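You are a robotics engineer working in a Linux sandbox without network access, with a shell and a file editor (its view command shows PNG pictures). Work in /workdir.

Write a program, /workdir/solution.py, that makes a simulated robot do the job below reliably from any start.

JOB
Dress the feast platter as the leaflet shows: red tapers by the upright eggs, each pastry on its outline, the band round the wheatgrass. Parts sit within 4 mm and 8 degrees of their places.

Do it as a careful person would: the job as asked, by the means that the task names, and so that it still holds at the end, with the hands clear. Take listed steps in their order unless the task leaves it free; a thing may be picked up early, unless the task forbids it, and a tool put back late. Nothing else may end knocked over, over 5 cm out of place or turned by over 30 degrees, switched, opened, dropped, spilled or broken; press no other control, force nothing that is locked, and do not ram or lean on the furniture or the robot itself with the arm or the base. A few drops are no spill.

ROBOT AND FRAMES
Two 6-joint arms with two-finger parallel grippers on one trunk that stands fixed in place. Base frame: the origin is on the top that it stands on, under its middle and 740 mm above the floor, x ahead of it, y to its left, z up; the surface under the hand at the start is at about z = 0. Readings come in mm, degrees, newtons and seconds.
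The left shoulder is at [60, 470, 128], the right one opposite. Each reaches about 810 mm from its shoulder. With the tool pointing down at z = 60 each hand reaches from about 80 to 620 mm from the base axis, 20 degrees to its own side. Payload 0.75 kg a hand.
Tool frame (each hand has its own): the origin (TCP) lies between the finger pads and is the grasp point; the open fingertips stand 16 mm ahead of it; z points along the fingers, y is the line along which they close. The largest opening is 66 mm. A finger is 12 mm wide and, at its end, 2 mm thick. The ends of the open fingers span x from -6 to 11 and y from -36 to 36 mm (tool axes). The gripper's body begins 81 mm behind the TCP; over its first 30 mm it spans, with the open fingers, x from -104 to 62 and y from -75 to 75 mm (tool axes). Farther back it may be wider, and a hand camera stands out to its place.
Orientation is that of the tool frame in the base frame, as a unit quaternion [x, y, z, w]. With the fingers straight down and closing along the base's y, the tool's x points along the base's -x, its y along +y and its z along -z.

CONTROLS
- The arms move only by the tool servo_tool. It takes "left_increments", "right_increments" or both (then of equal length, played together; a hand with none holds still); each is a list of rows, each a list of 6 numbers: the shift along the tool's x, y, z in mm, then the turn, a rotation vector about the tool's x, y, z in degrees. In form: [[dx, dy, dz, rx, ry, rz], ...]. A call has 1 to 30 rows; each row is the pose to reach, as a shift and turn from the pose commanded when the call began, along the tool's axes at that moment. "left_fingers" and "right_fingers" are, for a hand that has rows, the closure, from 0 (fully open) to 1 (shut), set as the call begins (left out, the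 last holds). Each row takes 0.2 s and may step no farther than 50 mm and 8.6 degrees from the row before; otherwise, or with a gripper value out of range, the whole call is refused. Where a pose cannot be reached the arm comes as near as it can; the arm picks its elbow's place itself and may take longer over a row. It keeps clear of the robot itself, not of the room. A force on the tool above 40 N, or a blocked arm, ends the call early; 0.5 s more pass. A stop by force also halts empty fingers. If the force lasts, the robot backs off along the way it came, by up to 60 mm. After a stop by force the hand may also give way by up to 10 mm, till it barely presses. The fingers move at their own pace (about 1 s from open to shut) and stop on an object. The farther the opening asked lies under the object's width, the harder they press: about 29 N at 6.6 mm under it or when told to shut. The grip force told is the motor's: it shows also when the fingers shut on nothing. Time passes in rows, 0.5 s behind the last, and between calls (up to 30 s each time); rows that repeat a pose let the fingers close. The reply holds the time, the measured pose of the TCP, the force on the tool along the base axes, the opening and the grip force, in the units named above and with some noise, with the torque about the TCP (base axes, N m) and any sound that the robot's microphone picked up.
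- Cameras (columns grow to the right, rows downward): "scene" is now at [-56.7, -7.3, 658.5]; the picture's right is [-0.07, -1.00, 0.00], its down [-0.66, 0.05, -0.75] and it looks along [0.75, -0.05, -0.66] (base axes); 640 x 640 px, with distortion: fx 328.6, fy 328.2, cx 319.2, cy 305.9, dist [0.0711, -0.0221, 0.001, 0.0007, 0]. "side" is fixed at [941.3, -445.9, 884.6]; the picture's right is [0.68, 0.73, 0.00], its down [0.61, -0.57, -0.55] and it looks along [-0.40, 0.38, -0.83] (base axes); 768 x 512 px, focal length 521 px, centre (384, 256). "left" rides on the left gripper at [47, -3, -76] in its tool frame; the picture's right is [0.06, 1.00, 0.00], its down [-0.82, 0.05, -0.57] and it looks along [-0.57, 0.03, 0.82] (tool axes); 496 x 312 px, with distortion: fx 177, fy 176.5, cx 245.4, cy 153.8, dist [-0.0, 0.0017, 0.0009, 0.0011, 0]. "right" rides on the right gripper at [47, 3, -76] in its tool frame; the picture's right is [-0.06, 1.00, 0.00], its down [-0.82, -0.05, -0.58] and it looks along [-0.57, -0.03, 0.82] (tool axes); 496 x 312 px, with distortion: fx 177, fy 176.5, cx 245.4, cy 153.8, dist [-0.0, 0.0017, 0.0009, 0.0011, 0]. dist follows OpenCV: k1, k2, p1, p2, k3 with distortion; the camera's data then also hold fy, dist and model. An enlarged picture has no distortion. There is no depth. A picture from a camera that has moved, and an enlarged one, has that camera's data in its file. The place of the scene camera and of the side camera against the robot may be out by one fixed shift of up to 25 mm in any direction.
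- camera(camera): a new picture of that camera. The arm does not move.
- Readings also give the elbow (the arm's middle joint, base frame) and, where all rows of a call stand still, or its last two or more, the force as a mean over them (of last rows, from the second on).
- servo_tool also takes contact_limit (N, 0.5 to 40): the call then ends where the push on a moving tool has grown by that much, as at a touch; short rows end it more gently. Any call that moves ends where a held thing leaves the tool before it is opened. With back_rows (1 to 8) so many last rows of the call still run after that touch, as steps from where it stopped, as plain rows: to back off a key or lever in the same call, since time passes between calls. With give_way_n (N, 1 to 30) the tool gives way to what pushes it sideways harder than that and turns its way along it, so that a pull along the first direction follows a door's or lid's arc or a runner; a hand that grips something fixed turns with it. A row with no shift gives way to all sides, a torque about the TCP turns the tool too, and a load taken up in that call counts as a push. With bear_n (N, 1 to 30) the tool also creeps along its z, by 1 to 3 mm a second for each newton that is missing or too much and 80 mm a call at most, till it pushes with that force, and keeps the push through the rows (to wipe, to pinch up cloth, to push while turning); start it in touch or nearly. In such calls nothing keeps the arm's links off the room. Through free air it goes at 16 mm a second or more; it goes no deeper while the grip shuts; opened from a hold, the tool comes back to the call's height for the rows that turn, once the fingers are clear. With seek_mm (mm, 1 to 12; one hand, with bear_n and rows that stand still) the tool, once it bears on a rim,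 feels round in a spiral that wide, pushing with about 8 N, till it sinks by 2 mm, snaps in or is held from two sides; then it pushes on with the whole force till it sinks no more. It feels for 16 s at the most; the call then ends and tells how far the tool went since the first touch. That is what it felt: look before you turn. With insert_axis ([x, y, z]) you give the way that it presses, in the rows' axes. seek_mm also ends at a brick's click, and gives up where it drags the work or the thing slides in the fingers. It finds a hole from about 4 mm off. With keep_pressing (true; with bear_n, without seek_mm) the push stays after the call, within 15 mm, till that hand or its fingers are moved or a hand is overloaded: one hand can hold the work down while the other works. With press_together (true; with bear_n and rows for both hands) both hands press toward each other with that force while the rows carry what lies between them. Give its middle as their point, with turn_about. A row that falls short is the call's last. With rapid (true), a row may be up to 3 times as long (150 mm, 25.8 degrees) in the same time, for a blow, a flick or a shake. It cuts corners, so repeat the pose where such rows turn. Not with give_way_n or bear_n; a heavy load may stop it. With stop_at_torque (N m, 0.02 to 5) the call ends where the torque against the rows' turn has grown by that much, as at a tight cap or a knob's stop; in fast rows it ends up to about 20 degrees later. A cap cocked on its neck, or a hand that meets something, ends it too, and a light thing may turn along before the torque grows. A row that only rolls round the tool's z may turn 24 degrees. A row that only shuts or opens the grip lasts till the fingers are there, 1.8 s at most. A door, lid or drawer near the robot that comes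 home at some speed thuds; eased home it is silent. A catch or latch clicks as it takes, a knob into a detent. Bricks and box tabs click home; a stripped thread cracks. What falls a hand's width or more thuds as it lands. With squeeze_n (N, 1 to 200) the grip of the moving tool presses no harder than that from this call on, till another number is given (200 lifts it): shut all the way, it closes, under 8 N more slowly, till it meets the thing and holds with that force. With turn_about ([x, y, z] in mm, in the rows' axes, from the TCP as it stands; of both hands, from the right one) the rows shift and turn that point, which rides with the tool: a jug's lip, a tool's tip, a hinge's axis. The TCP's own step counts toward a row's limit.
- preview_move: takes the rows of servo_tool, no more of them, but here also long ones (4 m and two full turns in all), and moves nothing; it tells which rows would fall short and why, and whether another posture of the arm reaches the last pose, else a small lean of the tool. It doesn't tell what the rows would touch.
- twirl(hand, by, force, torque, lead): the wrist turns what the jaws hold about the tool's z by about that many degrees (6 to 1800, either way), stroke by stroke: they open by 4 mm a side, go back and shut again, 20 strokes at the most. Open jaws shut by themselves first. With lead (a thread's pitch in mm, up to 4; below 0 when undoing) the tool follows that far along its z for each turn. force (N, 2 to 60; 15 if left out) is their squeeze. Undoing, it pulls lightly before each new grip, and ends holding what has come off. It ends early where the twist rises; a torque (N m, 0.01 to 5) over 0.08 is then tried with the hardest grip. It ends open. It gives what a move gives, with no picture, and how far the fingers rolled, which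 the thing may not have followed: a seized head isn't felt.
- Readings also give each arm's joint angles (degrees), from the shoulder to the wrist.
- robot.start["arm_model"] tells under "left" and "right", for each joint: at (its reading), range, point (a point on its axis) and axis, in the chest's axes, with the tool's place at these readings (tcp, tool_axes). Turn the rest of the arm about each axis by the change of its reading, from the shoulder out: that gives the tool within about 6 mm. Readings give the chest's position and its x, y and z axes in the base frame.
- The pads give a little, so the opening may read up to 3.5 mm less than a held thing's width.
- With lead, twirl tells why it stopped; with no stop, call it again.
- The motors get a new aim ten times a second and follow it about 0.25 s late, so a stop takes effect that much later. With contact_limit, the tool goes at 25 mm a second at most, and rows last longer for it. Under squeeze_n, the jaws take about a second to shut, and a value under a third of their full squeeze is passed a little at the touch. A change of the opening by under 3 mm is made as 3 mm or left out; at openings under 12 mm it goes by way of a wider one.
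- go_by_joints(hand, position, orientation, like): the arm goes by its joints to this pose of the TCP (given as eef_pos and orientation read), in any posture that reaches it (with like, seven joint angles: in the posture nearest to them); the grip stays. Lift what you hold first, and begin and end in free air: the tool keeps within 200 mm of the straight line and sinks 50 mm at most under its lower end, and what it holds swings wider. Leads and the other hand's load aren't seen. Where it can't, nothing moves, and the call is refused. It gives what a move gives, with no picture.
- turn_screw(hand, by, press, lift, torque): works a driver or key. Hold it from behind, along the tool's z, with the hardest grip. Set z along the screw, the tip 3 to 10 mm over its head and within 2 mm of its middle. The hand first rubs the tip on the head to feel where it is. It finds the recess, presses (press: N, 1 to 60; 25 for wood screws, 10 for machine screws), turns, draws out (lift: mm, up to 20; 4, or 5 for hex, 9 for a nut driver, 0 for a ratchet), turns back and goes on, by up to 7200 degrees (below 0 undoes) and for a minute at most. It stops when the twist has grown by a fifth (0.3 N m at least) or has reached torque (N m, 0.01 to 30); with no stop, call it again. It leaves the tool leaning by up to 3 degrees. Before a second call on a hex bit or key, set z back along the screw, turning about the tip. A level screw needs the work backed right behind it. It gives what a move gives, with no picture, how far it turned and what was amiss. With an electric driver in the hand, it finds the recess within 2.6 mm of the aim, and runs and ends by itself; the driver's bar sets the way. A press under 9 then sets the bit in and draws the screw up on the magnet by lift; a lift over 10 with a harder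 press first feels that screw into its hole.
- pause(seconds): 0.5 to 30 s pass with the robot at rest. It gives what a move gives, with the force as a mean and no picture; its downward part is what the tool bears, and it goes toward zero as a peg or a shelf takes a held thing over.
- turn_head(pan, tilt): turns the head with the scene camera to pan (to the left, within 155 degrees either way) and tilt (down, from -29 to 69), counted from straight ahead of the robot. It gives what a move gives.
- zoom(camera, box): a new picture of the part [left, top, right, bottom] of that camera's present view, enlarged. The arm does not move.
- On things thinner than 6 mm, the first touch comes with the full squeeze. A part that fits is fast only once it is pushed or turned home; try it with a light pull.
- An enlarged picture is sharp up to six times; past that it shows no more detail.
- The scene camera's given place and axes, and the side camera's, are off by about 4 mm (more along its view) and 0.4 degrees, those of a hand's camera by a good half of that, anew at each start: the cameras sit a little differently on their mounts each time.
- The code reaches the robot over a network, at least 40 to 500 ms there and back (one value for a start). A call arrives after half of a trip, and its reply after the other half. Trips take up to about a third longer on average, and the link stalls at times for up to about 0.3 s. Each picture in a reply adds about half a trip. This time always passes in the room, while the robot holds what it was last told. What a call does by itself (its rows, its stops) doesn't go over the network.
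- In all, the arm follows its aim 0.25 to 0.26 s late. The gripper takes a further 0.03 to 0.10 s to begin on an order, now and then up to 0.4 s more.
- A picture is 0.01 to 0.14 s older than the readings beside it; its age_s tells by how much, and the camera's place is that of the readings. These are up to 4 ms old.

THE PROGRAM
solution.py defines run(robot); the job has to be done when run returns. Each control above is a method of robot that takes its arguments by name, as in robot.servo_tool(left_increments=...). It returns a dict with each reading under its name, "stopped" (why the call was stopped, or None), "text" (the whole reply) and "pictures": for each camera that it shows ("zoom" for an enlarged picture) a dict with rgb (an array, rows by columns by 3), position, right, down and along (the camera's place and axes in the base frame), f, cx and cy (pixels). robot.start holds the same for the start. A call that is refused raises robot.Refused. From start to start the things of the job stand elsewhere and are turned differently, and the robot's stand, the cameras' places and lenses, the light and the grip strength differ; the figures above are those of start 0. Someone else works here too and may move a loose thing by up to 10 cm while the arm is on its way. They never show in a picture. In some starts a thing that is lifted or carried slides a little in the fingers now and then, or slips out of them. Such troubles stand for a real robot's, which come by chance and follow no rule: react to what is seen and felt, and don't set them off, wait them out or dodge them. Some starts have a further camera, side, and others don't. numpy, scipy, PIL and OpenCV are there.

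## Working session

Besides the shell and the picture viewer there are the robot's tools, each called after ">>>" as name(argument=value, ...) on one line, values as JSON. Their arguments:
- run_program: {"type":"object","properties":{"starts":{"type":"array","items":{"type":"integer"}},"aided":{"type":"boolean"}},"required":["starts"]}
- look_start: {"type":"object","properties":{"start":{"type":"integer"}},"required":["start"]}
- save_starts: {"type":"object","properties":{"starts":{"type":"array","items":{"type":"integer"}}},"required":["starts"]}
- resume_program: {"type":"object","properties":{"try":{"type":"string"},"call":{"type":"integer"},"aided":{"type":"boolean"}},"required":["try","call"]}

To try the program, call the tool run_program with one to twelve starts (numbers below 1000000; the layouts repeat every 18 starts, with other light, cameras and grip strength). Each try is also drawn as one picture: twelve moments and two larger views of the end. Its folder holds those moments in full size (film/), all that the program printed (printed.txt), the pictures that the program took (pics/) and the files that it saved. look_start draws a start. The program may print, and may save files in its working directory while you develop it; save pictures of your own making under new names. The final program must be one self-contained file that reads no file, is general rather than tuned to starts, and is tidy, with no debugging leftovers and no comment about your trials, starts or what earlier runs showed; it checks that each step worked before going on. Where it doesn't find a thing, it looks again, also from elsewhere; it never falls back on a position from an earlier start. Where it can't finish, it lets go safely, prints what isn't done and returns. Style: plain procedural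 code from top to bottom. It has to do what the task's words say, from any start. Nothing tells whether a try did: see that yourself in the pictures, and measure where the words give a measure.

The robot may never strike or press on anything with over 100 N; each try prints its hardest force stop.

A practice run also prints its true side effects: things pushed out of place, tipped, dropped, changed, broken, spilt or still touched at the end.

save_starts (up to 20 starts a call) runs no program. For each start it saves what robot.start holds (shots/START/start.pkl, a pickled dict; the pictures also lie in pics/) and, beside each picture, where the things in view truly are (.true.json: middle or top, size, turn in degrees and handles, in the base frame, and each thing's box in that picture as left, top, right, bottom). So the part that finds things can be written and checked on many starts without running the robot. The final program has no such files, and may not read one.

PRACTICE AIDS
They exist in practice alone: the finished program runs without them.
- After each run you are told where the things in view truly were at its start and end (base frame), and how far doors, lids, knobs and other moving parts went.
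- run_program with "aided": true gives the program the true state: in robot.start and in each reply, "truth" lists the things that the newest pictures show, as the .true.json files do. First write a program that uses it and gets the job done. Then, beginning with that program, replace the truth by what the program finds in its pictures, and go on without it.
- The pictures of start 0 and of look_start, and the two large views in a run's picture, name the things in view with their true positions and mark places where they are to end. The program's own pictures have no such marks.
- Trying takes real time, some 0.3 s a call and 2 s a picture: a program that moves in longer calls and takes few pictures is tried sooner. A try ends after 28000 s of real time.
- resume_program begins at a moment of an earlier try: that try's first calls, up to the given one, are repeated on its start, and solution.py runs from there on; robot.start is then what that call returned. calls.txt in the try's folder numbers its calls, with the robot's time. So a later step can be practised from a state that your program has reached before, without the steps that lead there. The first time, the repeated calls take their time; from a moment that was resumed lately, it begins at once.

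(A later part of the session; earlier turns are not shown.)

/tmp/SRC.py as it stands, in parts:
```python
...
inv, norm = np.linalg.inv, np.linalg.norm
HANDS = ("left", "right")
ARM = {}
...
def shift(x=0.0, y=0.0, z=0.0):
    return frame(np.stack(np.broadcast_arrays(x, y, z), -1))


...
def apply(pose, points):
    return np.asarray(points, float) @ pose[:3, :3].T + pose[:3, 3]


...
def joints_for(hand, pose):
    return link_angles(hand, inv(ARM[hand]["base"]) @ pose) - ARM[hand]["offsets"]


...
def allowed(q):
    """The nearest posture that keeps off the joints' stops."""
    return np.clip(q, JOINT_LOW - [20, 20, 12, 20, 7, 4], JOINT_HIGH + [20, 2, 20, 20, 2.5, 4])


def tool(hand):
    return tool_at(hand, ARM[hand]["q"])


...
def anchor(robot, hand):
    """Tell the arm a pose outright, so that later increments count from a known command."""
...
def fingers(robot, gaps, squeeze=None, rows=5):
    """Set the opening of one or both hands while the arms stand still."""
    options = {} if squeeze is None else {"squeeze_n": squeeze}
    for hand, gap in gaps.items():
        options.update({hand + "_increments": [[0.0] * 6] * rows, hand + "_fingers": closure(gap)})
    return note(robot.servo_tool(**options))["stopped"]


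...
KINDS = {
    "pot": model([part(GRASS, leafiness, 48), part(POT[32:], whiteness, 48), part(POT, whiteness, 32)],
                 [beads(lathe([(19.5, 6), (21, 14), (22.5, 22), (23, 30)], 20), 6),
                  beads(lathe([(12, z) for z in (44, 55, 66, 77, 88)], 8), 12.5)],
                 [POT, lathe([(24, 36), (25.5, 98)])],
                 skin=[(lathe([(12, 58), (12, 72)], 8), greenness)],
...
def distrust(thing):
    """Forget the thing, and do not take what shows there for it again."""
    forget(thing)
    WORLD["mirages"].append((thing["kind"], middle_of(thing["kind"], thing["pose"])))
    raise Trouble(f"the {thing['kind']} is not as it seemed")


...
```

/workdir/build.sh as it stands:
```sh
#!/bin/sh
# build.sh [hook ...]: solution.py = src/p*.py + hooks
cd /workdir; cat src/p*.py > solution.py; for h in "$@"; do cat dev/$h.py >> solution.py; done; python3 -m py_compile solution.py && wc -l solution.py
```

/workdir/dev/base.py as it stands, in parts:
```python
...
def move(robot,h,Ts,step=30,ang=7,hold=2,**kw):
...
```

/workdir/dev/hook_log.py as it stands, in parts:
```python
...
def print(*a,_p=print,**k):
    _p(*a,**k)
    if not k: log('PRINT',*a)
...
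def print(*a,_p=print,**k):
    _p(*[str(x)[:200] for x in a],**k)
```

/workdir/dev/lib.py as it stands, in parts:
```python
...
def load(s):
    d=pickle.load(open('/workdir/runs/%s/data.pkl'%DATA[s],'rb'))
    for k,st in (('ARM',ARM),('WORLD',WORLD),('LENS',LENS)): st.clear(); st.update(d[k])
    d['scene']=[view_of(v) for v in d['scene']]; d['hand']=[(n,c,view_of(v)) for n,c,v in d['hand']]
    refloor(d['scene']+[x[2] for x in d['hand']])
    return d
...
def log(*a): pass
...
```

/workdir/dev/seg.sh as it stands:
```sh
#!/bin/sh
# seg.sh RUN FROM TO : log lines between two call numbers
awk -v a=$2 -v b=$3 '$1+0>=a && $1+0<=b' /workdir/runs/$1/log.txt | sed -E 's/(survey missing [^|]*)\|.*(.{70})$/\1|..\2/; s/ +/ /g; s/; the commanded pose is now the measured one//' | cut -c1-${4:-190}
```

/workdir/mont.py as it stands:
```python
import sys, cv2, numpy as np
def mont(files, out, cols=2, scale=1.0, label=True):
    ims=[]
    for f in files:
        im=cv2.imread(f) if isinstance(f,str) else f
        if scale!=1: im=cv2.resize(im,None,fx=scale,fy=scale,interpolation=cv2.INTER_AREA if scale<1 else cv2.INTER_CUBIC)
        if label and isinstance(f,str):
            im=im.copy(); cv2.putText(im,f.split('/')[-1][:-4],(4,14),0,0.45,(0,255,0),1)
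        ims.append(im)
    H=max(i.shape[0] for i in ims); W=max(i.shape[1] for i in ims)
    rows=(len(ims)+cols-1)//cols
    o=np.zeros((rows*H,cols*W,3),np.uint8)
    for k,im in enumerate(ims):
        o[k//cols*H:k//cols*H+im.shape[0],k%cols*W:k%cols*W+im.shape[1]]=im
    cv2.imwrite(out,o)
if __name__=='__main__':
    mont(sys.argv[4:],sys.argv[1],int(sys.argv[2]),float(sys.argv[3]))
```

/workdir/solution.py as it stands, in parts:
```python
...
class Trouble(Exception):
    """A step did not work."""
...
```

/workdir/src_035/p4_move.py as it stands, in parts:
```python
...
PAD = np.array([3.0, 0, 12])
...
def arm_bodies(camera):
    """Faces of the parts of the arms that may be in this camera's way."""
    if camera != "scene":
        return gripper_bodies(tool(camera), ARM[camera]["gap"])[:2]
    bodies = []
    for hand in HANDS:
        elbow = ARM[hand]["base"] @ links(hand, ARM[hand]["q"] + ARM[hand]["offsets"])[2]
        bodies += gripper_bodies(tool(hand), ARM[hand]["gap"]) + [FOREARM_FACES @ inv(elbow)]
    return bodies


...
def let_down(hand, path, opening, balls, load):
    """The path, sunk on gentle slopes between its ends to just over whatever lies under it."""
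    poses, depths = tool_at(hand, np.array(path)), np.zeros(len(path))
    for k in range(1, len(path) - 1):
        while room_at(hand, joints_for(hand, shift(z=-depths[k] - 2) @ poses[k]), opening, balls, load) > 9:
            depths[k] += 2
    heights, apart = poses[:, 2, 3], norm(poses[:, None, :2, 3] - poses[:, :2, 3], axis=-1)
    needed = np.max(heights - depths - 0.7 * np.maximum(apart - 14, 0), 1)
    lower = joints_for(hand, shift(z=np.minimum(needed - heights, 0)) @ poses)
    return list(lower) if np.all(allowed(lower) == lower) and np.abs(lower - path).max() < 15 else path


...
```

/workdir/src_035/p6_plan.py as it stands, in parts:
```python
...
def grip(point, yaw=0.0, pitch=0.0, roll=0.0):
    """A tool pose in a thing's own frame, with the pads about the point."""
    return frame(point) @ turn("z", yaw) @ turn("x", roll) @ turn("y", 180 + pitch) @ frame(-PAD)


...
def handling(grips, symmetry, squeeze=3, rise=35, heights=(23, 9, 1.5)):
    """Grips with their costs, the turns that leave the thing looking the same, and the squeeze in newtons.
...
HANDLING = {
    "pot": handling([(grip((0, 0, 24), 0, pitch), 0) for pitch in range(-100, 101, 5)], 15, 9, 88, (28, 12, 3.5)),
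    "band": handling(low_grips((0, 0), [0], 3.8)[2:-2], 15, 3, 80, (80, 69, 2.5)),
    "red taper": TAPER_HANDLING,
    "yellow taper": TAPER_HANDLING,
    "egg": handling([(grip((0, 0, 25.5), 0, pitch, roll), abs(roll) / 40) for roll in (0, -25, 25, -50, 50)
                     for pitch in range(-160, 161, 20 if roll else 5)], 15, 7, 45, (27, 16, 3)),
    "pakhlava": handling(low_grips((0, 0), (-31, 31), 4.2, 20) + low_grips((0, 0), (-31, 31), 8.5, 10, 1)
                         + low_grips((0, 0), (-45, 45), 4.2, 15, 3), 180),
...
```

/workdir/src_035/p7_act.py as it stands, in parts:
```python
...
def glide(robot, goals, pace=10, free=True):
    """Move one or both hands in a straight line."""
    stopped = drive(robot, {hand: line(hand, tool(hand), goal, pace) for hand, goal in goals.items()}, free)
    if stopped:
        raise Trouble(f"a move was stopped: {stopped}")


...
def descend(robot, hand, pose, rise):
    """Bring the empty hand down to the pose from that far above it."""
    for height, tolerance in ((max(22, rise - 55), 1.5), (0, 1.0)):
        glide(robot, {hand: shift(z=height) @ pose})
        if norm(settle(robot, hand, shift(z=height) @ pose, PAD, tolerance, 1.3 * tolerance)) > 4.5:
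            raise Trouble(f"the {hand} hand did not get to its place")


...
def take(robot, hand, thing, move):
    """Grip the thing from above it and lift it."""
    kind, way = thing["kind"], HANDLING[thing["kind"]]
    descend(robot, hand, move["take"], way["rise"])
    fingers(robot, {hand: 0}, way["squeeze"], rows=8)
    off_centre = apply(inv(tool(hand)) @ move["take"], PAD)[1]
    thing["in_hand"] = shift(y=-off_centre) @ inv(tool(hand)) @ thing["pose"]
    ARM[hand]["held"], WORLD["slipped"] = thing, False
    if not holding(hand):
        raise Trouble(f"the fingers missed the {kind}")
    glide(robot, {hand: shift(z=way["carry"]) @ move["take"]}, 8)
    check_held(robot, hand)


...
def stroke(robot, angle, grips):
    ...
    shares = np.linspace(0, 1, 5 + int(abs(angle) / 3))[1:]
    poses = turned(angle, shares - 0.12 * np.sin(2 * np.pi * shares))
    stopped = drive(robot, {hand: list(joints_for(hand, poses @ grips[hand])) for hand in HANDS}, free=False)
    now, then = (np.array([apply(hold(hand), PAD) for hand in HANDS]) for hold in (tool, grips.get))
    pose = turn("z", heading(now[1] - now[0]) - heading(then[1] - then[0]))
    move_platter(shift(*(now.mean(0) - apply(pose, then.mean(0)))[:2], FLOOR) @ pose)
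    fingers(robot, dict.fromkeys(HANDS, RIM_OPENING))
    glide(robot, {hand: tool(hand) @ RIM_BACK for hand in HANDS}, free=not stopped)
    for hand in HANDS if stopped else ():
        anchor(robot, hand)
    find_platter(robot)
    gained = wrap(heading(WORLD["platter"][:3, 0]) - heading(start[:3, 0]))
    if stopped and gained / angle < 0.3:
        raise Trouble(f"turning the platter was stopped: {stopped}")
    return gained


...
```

```bash
cd /workdir && cat > /tmp/a.py <<'E'
exec(open('dev/lib.py').read())
M=pickle.load(open('runs/035_start416/moves.pkl','rb'))
for m in [m for m in M if m[1]=='right' and m[0]<=706][-9:]:
    print(m[0],m[3],'before q-cmd',m[5]-m[4],'cmd',m[6],'q-cmd',m[7]-m[6])
for d in sorted(glob.glob('runs/035_*')+glob.glob('runs/034_*')):
    if not os.path.exists(d+'/moves.pkl'): continue
    M=pickle.load(open(d+'/moves.pkl','rb'))
    print(d,[(m[0],m[1][0]) for m in M if not m[2] and m[3]>8 and np.abs(m[7]-m[6])[[0,4,5]].max()>1.6])
E
OMP_NUM_THREADS=1 python3 /tmp/a.py; grep -n "PARK" src/*.py | head -3
```

```text
627 15 before q-cmd [-0.1  2.2  1.1  0.1 -0.2 -0.5] cmd [ 41.6  17.8 102.    1.6  46.1  87.9] q-cmd [-0.3 -0.2  0.8  0.3 -0.4 -0.2]
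629 4 before q-cmd [-0.3 -0.2  0.8  0.3 -0.4 -0.2] cmd [ 41.7  21.5 101.2   1.4  42.4  88.3] q-cmd [-0.3  0.   1.2  0.1  0.1 -0.2]
632 1 before q-cmd [-0.3  0.   1.2  0.1  0.1 -0.2] cmd [ 41.5  21.1 101.    1.9  42.4  87.7] q-cmd [-0.1  0.5  0.7 -0.1  0.2  0.2]
633 1 before q-cmd [-0.1  0.5  0.7 -0.1  0.2  0.2] cmd [ 41.5  20.9 101.7   1.5  42.7  87.9] q-cmd [-0.1  0.7  0.   0.4 -0.  -0.5]
634 1 before q-cmd [-0.1  0.7  0.   0.4 -0.  -0.5] cmd [ 41.6  20.8 101.9   1.2  42.7  88.4] q-cmd [-0.1  0.8  0.2  0.4  0.  -0.1]
636 24 before q-cmd [-0.1  0.8  0.2  0.  -0.1  1.1] cmd [22.7 51.6 45.8 14.8 80.2  5.9] q-cmd [ 0.1  0.6  0.7 -0.   0.4  2.3]
638 3 before q-cmd [ 0.1  0.3  1.4 -0.1 -0.1  3.3] cmd [22.1 48.3 43.5 14.5 84.3  9.8] q-cmd [ 0.   2.8 -0.5 -0.   1.   2.8]
641 21 before q-cmd [ 0.   2.7 -0.5  0.   0.9  2.8] cmd [-14.3 -29.7 111.4   0.7  97.4 -12.5] q-cmd [ 4.1 -1.4  0.2 -0.2  2.4  6.9]
706 26 before q-cmd [ 4.1 -1.4  0.2 -0.2  2.5  6.8] cmd [ 41.4  27.5  83.6   0.9  67.9 -94.3] q-cmd [ 0.1  1.9 -2.4  0.6  2.6  3. ]
runs/034_start396 [(101, 'r'), (255, 'l'), (375, 'l'), (535, 'l'), (535, 'r'), (546, 'l'), (625, 'l'), (625, 'r'), (728, 'r'), (856, 'r'), (916, 'r')]
runs/034_start398 [(505, 'r'), (592, 'r')]
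runs/034_start400 [(632, 'r')]
runs/034_start402 [(250, 'r'), (413, 'l'), (534, 'l'), (534, 'r'), (617, 'l'), (617, 'r'), (630, 'r'), (788, 'l'), (873, 'l'), (873, 'r'), (941, 'r')]
runs/034_start403 [(225, 'r'), (1775, 'l')]
runs/034_start405 [(294, 'r'), (470, 'l'), (630, 'l'), (838, 'r')]
runs/034_start406 [(402, 'l'), (477, 'r'), (557, 'l'), (679, 'l'), (947, 'r'), (957, 'l'), (982, 'l'), (982, 'r'), (1025, 'l'), (1056, 'l'), (1056, 'r'), (1079, 'l'), (1079, 'r'), (1106, 'r'), (1233, 'r')]
runs/034_start407 [(223, 'l'), (392, 'r'), (656, 'l'), (670, 'r'), (744, 'r'), (1020, 'l')]
runs/034_start410 [(310, 'l'), (484, 'l'), (494, 'l'), (623, 'r'), (839, 'l'), (916, 'l'), (966, 'l'), (979, 'r')]
runs/034_start411 [(237, 'r'), (374, 'l'), (607, 'r')]
runs/034_start412 [(317, 'r'), (452, 'l'), (462, 'l'), (462, 'r'), (471, 'r'), (1542, 'r'), (1797, 'l'), (1797, 'r'), (1841, 'r'), (2112, 'r'), (2124, 'l'), (2162, 'r'), (2232, 'r'), (2284, 'r'), (2399, 'r'), (2410, 'l'), (2544, 'r'), (2587, 'r'), (2598, 'r'), (2883, 'r'), (3136, 'r'), (3891, 'l')]
runs/034_start413 [(362, 'l'), (558, 'r'), (882, 'r')]
runs/035_start414 [(619, 'r'), (699, 'l'), (783, 'r'), (828, 'r')]
runs/035_start415 [(226, 'l'), (408, 'l'), (417, 'r'), (561, 'l'), (786, 'r'), (834, 'r')]
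runs/035_start416 [(236, 'l'), (448, 'r'), (461, 'r'), (636, 'r'), (641, 'r'), (706, 'r'), (718, 'r'), (719, 'r'), (831, 'r'), (891, 'r'), (904, 'r'), (968, 'l')]
runs/035_start417 [(273, 'l'), (477, 'r'), (532, 'l'), (631, 'r'), (1057, 'l')]
runs/035_start419 [(242, 'l'), (391, 'l'), (391, 'r'), (403, 'r'), (908, 'r'), (929, 'l'), (929, 'r')]
runs/035_start421 [(550, 'l'), (560, 'r'), (627, 'l'), (627, 'r')]
runs/035_start422 [(402, 'l'), (414, 'l'), (659, 'r'), (787, 'r')]
runs/035_start423 [(229, 'l'), (403, 'l'), (413, 'r'), (486, 'r'), (671, 'l'), (799, 'l'), (809, 'r')]
runs/035_start425 [(212, 'l'), (788, 'r'), (871, 'l')]
runs/035_start426 [(216, 'r'), (451, 'l'), (451, 'r'), (467, 'l'), (583, 'l'), (595, 'l'), (697, 'r'), (789, 'r'), (873, 'r'), (886, 'l'), (988, 'l'), (988, 'r'), (1062, 'r')]
runs/035_start427 [(396, 'r'), (488, 'r'), (745, 'r'), (866, 'r'), (892, 'l'), (892, 'r')]
runs/035_start430 [(568, 'l'), (568, 'r'), (751, 'l'), (854, 'r'), (1098, 'l')]
src/p5_calib.py:5:PARK = {hand: shift(260, -520 * SIDE[hand], 260) @ turn("y", 180) for hand in HANDS}
src/p5_calib.py:79:        travel(robot, hand, PARK[hand])
src/p7_act.py:318:        if norm(tool(hand)[:3, 3] - PARK[hand][:3, 3]) > 40:
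```

```bash
cd /workdir && sh dev/seg.sh 035_start416 626 643 220; cat > /tmp/a.py <<'E'
exec(open('dev/lib.py').read())
for d in sorted(glob.glob('runs/035_*')):
    M=pickle.load(open(d+'/moves.pkl','rb'))
    L=open(d+'/log.txt').read().split('\n')
    st={int(l.split('/')[0])+1 for l in L if "fingers {'left': (0.0" in l and 'right' in l}
    st|={k+1 for k in st}
    print(d,[(m[0],m[1][0],np.round(m[7]-m[6],1)[[0,4,5]].tolist()) for m in M if not m[2] and m[3]>8 and m[0] not in st and np.abs(m[7]-m[6])[[0,4,5]].max()>1.4])
E
OMP_NUM_THREADS=1 python3 /tmp/a.py
```

```text
 631/243 1074s settle [0.6 0.9 0.8] n 2 F [-2.9 1.5 -0.1]
 634/243 1078s settle [-0.6 -0.3 -0.4] n 3 F [4.1 3.7 0.1]
 635/243 1080s fingers {'left': (0.0, 5.9, 14.6), 'right': (0.0, 6.3, 23.2)}
 637/243 1087s TEXT time: 1087.3
 637/243 1087s fingers {'left': (16.0, 16.2, 0.1), 'right': (16.0, 16.2, 0.1)}
 639/244 1089s stroke 62 got 58.7 centre [3.8 0.1] [(81, 14), (225, 14)]
runs/035_start414 [(2, 'r', [-1.5, -0.3, -1.4])]
runs/035_start415 []
runs/035_start416 [(641, 'r', [4.1, 2.4, 6.9]), (706, 'r', [0.1, 2.6, 3.0]), (718, 'r', [0.0, 2.4, 2.6]), (719, 'r', [4.1, 2.4, 6.4])]
runs/035_start417 []
runs/035_start419 []
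runs/035_start421 []
runs/035_start422 [(2, 'r', [-1.5, -0.4, -1.1])]
runs/035_start423 []
runs/035_start425 []
runs/035_start426 []
runs/035_start427 []
runs/035_start430 [(389, 'r', [-1.3, 0.1, -1.5])]
```

```bash
cd /workdir && grep -A14 " TEXT " runs/035_start416/log.txt | cut -c1-200 | head -30; grep -c " TEXT " runs/03[145]_*/log.txt runs/025_*/log.txt | grep -v ":0"; sed -n 636,638p runs/035_start416/calls.txt; ls runs/035_start416 | grep -v "^rec\|^state" | head -20
```

```text
 637/243 1087s TEXT time: 1087.3
left_eef_pos: [387.9, 65.7, 26.5]
left_orientation: [-0.472, 0.873, -0.117, 0.042]
left_contact_force: [-3.2, 4.8, 0.6]
left_mean force: [-3.55, 5.74, 1.29]
left_wrist_torque: [-0.1, -0.0
 637/243 1087s   fingers {'left': (16.0, 16.2, 0.1), 'right': (16.0, 16.2, 0.1)}
 639/244 1089s  stroke 62 got 58.7 centre [3.8 0.1] [(81, 14), (225, 14)]
 647/250 1100s survey missing {} | pot 0.6/0 red 0.4/0 red 0.6/0 red 0.2/0 yel 0.9/1 yel 1.2/0 yel 0.5/1 ban 1.1/1 egg 0.4/2 egg 0.2/1 egg 0.6/0 pak 1.4/3 pak 1.7/2 pak 0.6/0
 647/250 1100s ADVANCE ('pakhlava',) doubt 0.3
 647/250 1100s  plan pakhlava [401.1 278.2  10.1] lean 10 10 open 53.2 53.2 final 1 [463.7  65.7   5. ]
 649/251 1107s  inspect change [-0.3 -0.1  0.2 -0.2 -0.4 -0.1]  err [-0.1 -0.4 -3.4] tilt 1/0
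 649/251 1107s  plan pakhlava [400.8 278.1  10.3] lean 10 10 open 53.2 53.2 final 1 [463.7  65.7   5. ]
 651/251 1109s   settle [-0.3  0.3  0.2] n 0 F [ 0.2 -0.3  3.4]
 654/251 1113s   settle [-0.8  0.2 -0.2] n 2 F [-4.2  2.8  0. ]
runs/031_start1054/log.txt:1
runs/035_start416/log.txt:1
636 1085.4 s servo_tool
637 1087.3 s servo_tool
638 1088.7 s servo_tool
calls.txt
film
film.png
log.txt
moves.pkl
pics
printed.txt
solution.py
truth.pkl
```

```bash
cd /workdir && cat dev/ed.py && cat > /tmp/e.py <<'E'
import sys; sys.path.insert(0,'dev')
def sub(f,a,b):
    s=open('src/'+f).read(); assert s.count(a)==1,(f,a,s.count(a)); open('src/'+f,'w').write(s.replace(a,b))
sub('p4_move.py','''    lower = joints_for(hand, shift(z=np.minimum(needed - heights, 0)) @ poses)
    return list(lower) if np.all(allowed(lower) == lower) and np.abs(lower - path).max() < 15 else path
''','''    sunk = joints_for(hand, shift(z=np.minimum(needed - heights, 0)) @ poses)
    return list(sunk) if np.all(allowed(sunk) == sunk) and np.abs(sunk - path).max() < 15 else path
''')
sub('p6_plan.py','''    "egg": handling([(grip((0, 0, 25.5), 0, pitch, roll), abs(roll) / 40) for roll in (0, -25, 25, -50, 50)
                     for pitch in range(-160, 161, 20 if roll else 5)], 15, 7, 45, (27, 16, 3)),
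''','''    "egg": handling([(grip((0, 0, 25.5), 0, pitch, roll) @ shift(z=3.5 * (abs(pitch) > 62)), abs(roll) / 40)
                     for roll in (0, -25, 25, -50, 50) for pitch in range(-160, 161, 20 if roll else 5)],
                    15, 7, 45, (27, 16, 3)),
''')
sub('p7_act.py','''    """Grip the thing from above it and lift it."""
    kind, way = thing["kind"], HANDLING[thing["kind"]]
    descend(robot, hand, move["take"], way["rise"])
    fingers(robot, {hand: 0}, way["squeeze"], rows=8)
    off_centre = apply(inv(tool(hand)) @ move["take"], PAD)[1]
''','''    """Grip the thing from above it and lift it; fingers that meet an egg's cup try again a little higher."""
    kind, way = thing["kind"], HANDLING[thing["kind"]]
    for pose in shift(z=[0, 2.5, 5]) @ move["take"]:
        descend(robot, hand, pose, way["rise"])
        fingers(robot, {hand: 0}, way["squeeze"], rows=8)
        if kind != "egg" or ARM[hand]["gap"] < KINDS[kind]["width"] + 1.5:
            break
        fingers(robot, {hand: move["opening"]})
    else:
        distrust(thing)
    off_centre = apply(inv(tool(hand)) @ pose, PAD)[1]
''')
sub('p7_act.py','''    glide(robot, {hand: shift(z=way["carry"]) @ move["take"]}, 8)
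''','''    glide(robot, {hand: shift(z=way["carry"]) @ pose}, 8)
''')
sub('p7_act.py','''    for hand in HANDS if stopped else ():
        anchor(robot, hand)
''','''    for hand in HANDS:
        anchor(robot, hand)
''')
E
python3 /tmp/e.py; cat dev/t_seq.py
```

```text
def sub(p,a,b):
    p='/workdir/'+p; s=open(p).read(); assert s.count(a)==1,(p,s.count(a),a); open(p,'w').write(s.replace(a,b))
def between(p,a,b,new):
    p='/workdir/'+p; s=open(p).read(); i=s.index(a); j=s.index(b,i) if b else len(s); open(p,'w').write(s[:i]+new+s[j:])
# ideal execution of the whole job from a run's first calibrated state: strokes and carry heights
exec(open('/workdir/dev/lib.py').read())
OUT={}
def turn_platter(robot,angle):
    while abs(angle)>6:
        a,_=plan_stroke(angle); move_platter(WORLD['platter']@turn('z',a)); angle-=a; SEQ.append('%+d'%a)
def transfer(robot,h,t,slots):
    m=planned(h,t,slots)
    if 'put' not in m: t['pose']=resting(t['kind'],m['path'][1]@inv(m['take'])@t['pose']); SEQ.append('tw'); return
    up=shift(z=HANDLING[t['kind']]['carry']); t['in_hand']=inv(m['take'])@t['pose']; ARM[h].update(held=t,q=joints_for(h,up@m['take']))
    p=route(h,up@m['put'],KINDS[t['kind']]['width'],obstacles(),placed_balls(t['kind'],t['in_hand']),t['kind']=='egg')
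    if t['kind']=='egg': print([round(apply(x@t['in_hand'],EGG)[:,2].min()-float(ground(middle_of('egg',x@t['in_hand'])))) for x in tool_at(h,np.array(p))],'room %.1f'%min(room_at(h,(a+b)/2,42,obstacles(),placed_balls(t['kind'],t['in_hand'])) for a,b in zip(p,p[1:])))
    low=max(apply(x@t['in_hand'],KINDS[t['kind']]['body'])[:,2].min() for x in tool_at(h,np.array(p)))
    OUT.setdefault(t['kind'][-5:],[]).append(low); SEQ.append('%s%.0f'%(t['kind'][0],low)+('(t%.0f l%.0f,%.0f)'%tuple(angle_between(x[:3,2],[0,0,s]) for x,s in((m['goal'],1),(m['take'],-1),(m['put'],-1))) if t['kind'] in FALLEN else ''))
    t['pose']=m['goal']; t['perched']=t['pose'][2,2]<.4 and t['kind'] in FALLEN
    if t['kind'] in FALLEN and not t['perched']: t['kind']=sort_of(t['kind']); t['pose']=resting(t['kind'],frame(t['pose'][:3,3])@turn('z',heading(t['pose'][:3,0])))
    ARM[h].update(held=None,q=joints_for(h,PARK[h]))
for d in sys.argv[1:]:
    s=pickle.load(open(sorted(glob.glob(d+'/state*.pkl'))[2],'rb')); ARM.update(s['ARM']); WORLD.clear(); WORLD.update(s['WORLD']); refloor(); SEQ=[]; t0=time.time()
    try:
        for _ in range(60):
            if next_step(): advance(None,next_step())
        turn_platter(None,off_home())
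    except Trouble as e: SEQ.append(str(e))
    print(d[-4:],'%.0fs'%(time.time()-t0),'strokes',sum(x[0] in '+-' for x in SEQ),' '.join(SEQ),flush=True)
for k,v in OUT.items(): print(k,len(v),np.percentile(v,[25,50,75,90,100]).round())
```

```bash
cd /workdir && python3 - <<'E'
import sys; sys.path.insert(0,'dev')
from ed import *
sub('src/p7_act.py','''    else:
        distrust(thing)
    off_centre''','''    else:
        raise Trouble(f"the fingers did not shut on the {kind}")
    off_centre''')
E
./build.sh && python3 dev/lint.py; awk 'length>120' solution.py
(OMP_NUM_THREADS=1 python3 dev/t_seq.py runs/035_start41* runs/035_start421 2>&1 | grep -v "^\[" > /tmp/s1.txt &) ; OMP_NUM_THREADS=1 timeout 560 python3 dev/t_seq.py runs/035_start42[2-7] runs/035_start430 2>&1 | grep -v "^\["; sleep 10; cat /tmp/s1.txt
```

```text
2466 solution.py
unused ['run']
t422 49s strokes 16 p53 b121 y68 r70 r67 -60 -60 y70 r68 -20 y66 e36 +50 e37 +60 +60 e41 p34 +70 p35 p38 +60 +60 p39 p33 +45 +45 p36 s38 -40 s38 -60 -60 s33 s37 -75 -75
t423 37s strokes 13 p43 b121 y74 r69 r72 y91 +55 +55 y79 r75 e42 e37 e41 e40 -65 -65 e36 p33 p33 -45 -45 p35 p40 -60 -60 p37 p33 p33 s38 +50 +50 +50 s38 s53 +40 +40
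t425 47s strokes 12 p63 b121 r67 y67 y66 -75 -75 r67 y67 r91 e27 e40 -65 -65 e27 e41 e42 p34 -80 p35 p39 -60 -60 p34 p43 -60 p40 s33 +53 +53 +53 s38 s43 s47 +20
t426 45s strokes 21 p48 b121 y68 r67 r67 -46 -46 -46 y73 r68 y93 e36 +50 e40 +60 +30 +30 e41 p35 +35 +35 p33 p33 +60 +30 +30 p33 p38 +50 +50 p34 s38 -50 s43 -40 -40 -40 s33 s44 -49 -49 -49
t427 39s strokes 16 p48 b121 y68 r74 r67 -70 -70 y90 r68 y95 e36 +50 e39 +60 +60 e41 p34 +70 p33 p33 +60 +60 p43 p38 +50 +50 p35 s38 -50 s38 -60 -60 s41 -74 -37 -37
t430 58s strokes 18 p48 b121 y75 r70 r67 y106 +55 +55 y81 r77 e40 +40 e36 +40 +40 +40 e40 p35 +35 +35 p33 p33 +60 +30 +30 p41 p33 +45 +45 p33 s33 s38 -40 s38 -60 -30 -30 s38 -30
pot 6 [48. 48. 52. 58. 63.]
band 6 [121. 121. 121. 121. 121.]
taper 36 [ 67.  69.  76.  91. 106.]
egg 22 [36. 40. 41. 41. 42.]
hlava 37 [33. 34. 38. 40. 43.]
rbura 22 [38. 38. 40. 44. 53.]
t414 43s strokes 15 p43 b121 y75 r70 r67 y95 +55 +55 y79 r76 e36 +40 e41 e57 +60 +60 e41 p34 +35 +35 p33 p33 +60 +60 p33 p33 +50 +50 p33 s38 -50 s38 -60 -60 s33 s36 -30
t415 42s strokes 14 p43 b121 y75 r70 r67 y105 +55 +55 y81 r77 e36 +40 e39 +60 +60 e41 p33 +70 p33 p35 +60 +60 p33 p38 +45 +45 p35 s34 -40 s43 -60 -60 s43 -29
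t416 45s strokes 17 p43 b121 y68 r70 r67 -40 -40 -40 y71 r68 -20 y66 e40 +53 +53 +53 e40 e43 e42 p33 -40 -40 p36 p33 -60 -60 p40 p39 -60 p43 s38 +53 +53 +53 s43 s38 +39 +39
t417 43s strokes 15 p43 b121 y74 r69 r67 y112 +55 +55 y77 r75 e42 +40 e40 +60 +60 e41 p33 +35 +35 p38 p38 +60 +60 p33 p33 +45 +45 p36 s34 -40 s43 -60 -60 s38 s39 -30
t419 53s strokes 18 p48 b121 y74 r69 r67 y106 +55 +55 y79 r75 e37 +40 e41 e39 +40 +40 +40 e41 e43 p33 +30 +30 p33 p33 +65 +32 +32 p33 p37 +45 +45 p43 s33 -40 s38 -60 -30 -30 s38 s42 -29
t421 57s strokes 12 p48 b121 y68 r74 r67 -65 -65 y75 r71 y101 e52 e40 +30 e38 +60 +60 e36 p33 p34 -80 p36 p37 -60 -60 p33 p39 s33 s41 -30 s42 -60 -60 s44 -29
pot 6 [43. 43. 47. 48. 48.]
band 6 [121. 121. 121. 121. 121.]
taper 36 [ 68.  74.  77.  98. 112.]
egg 23 [39. 41. 41. 43. 57.]
hlava 36 [33. 33. 37. 39. 43.]
rbura 22 [37. 38. 42. 43. 44.]
```

```bash
cd /workdir && cp -r src src_036 && ./build.sh hook_log; df -h /workdir | tail -1
```

```text
2581 solution.py
/dev/vda        252G   41G   41G  50% /
```

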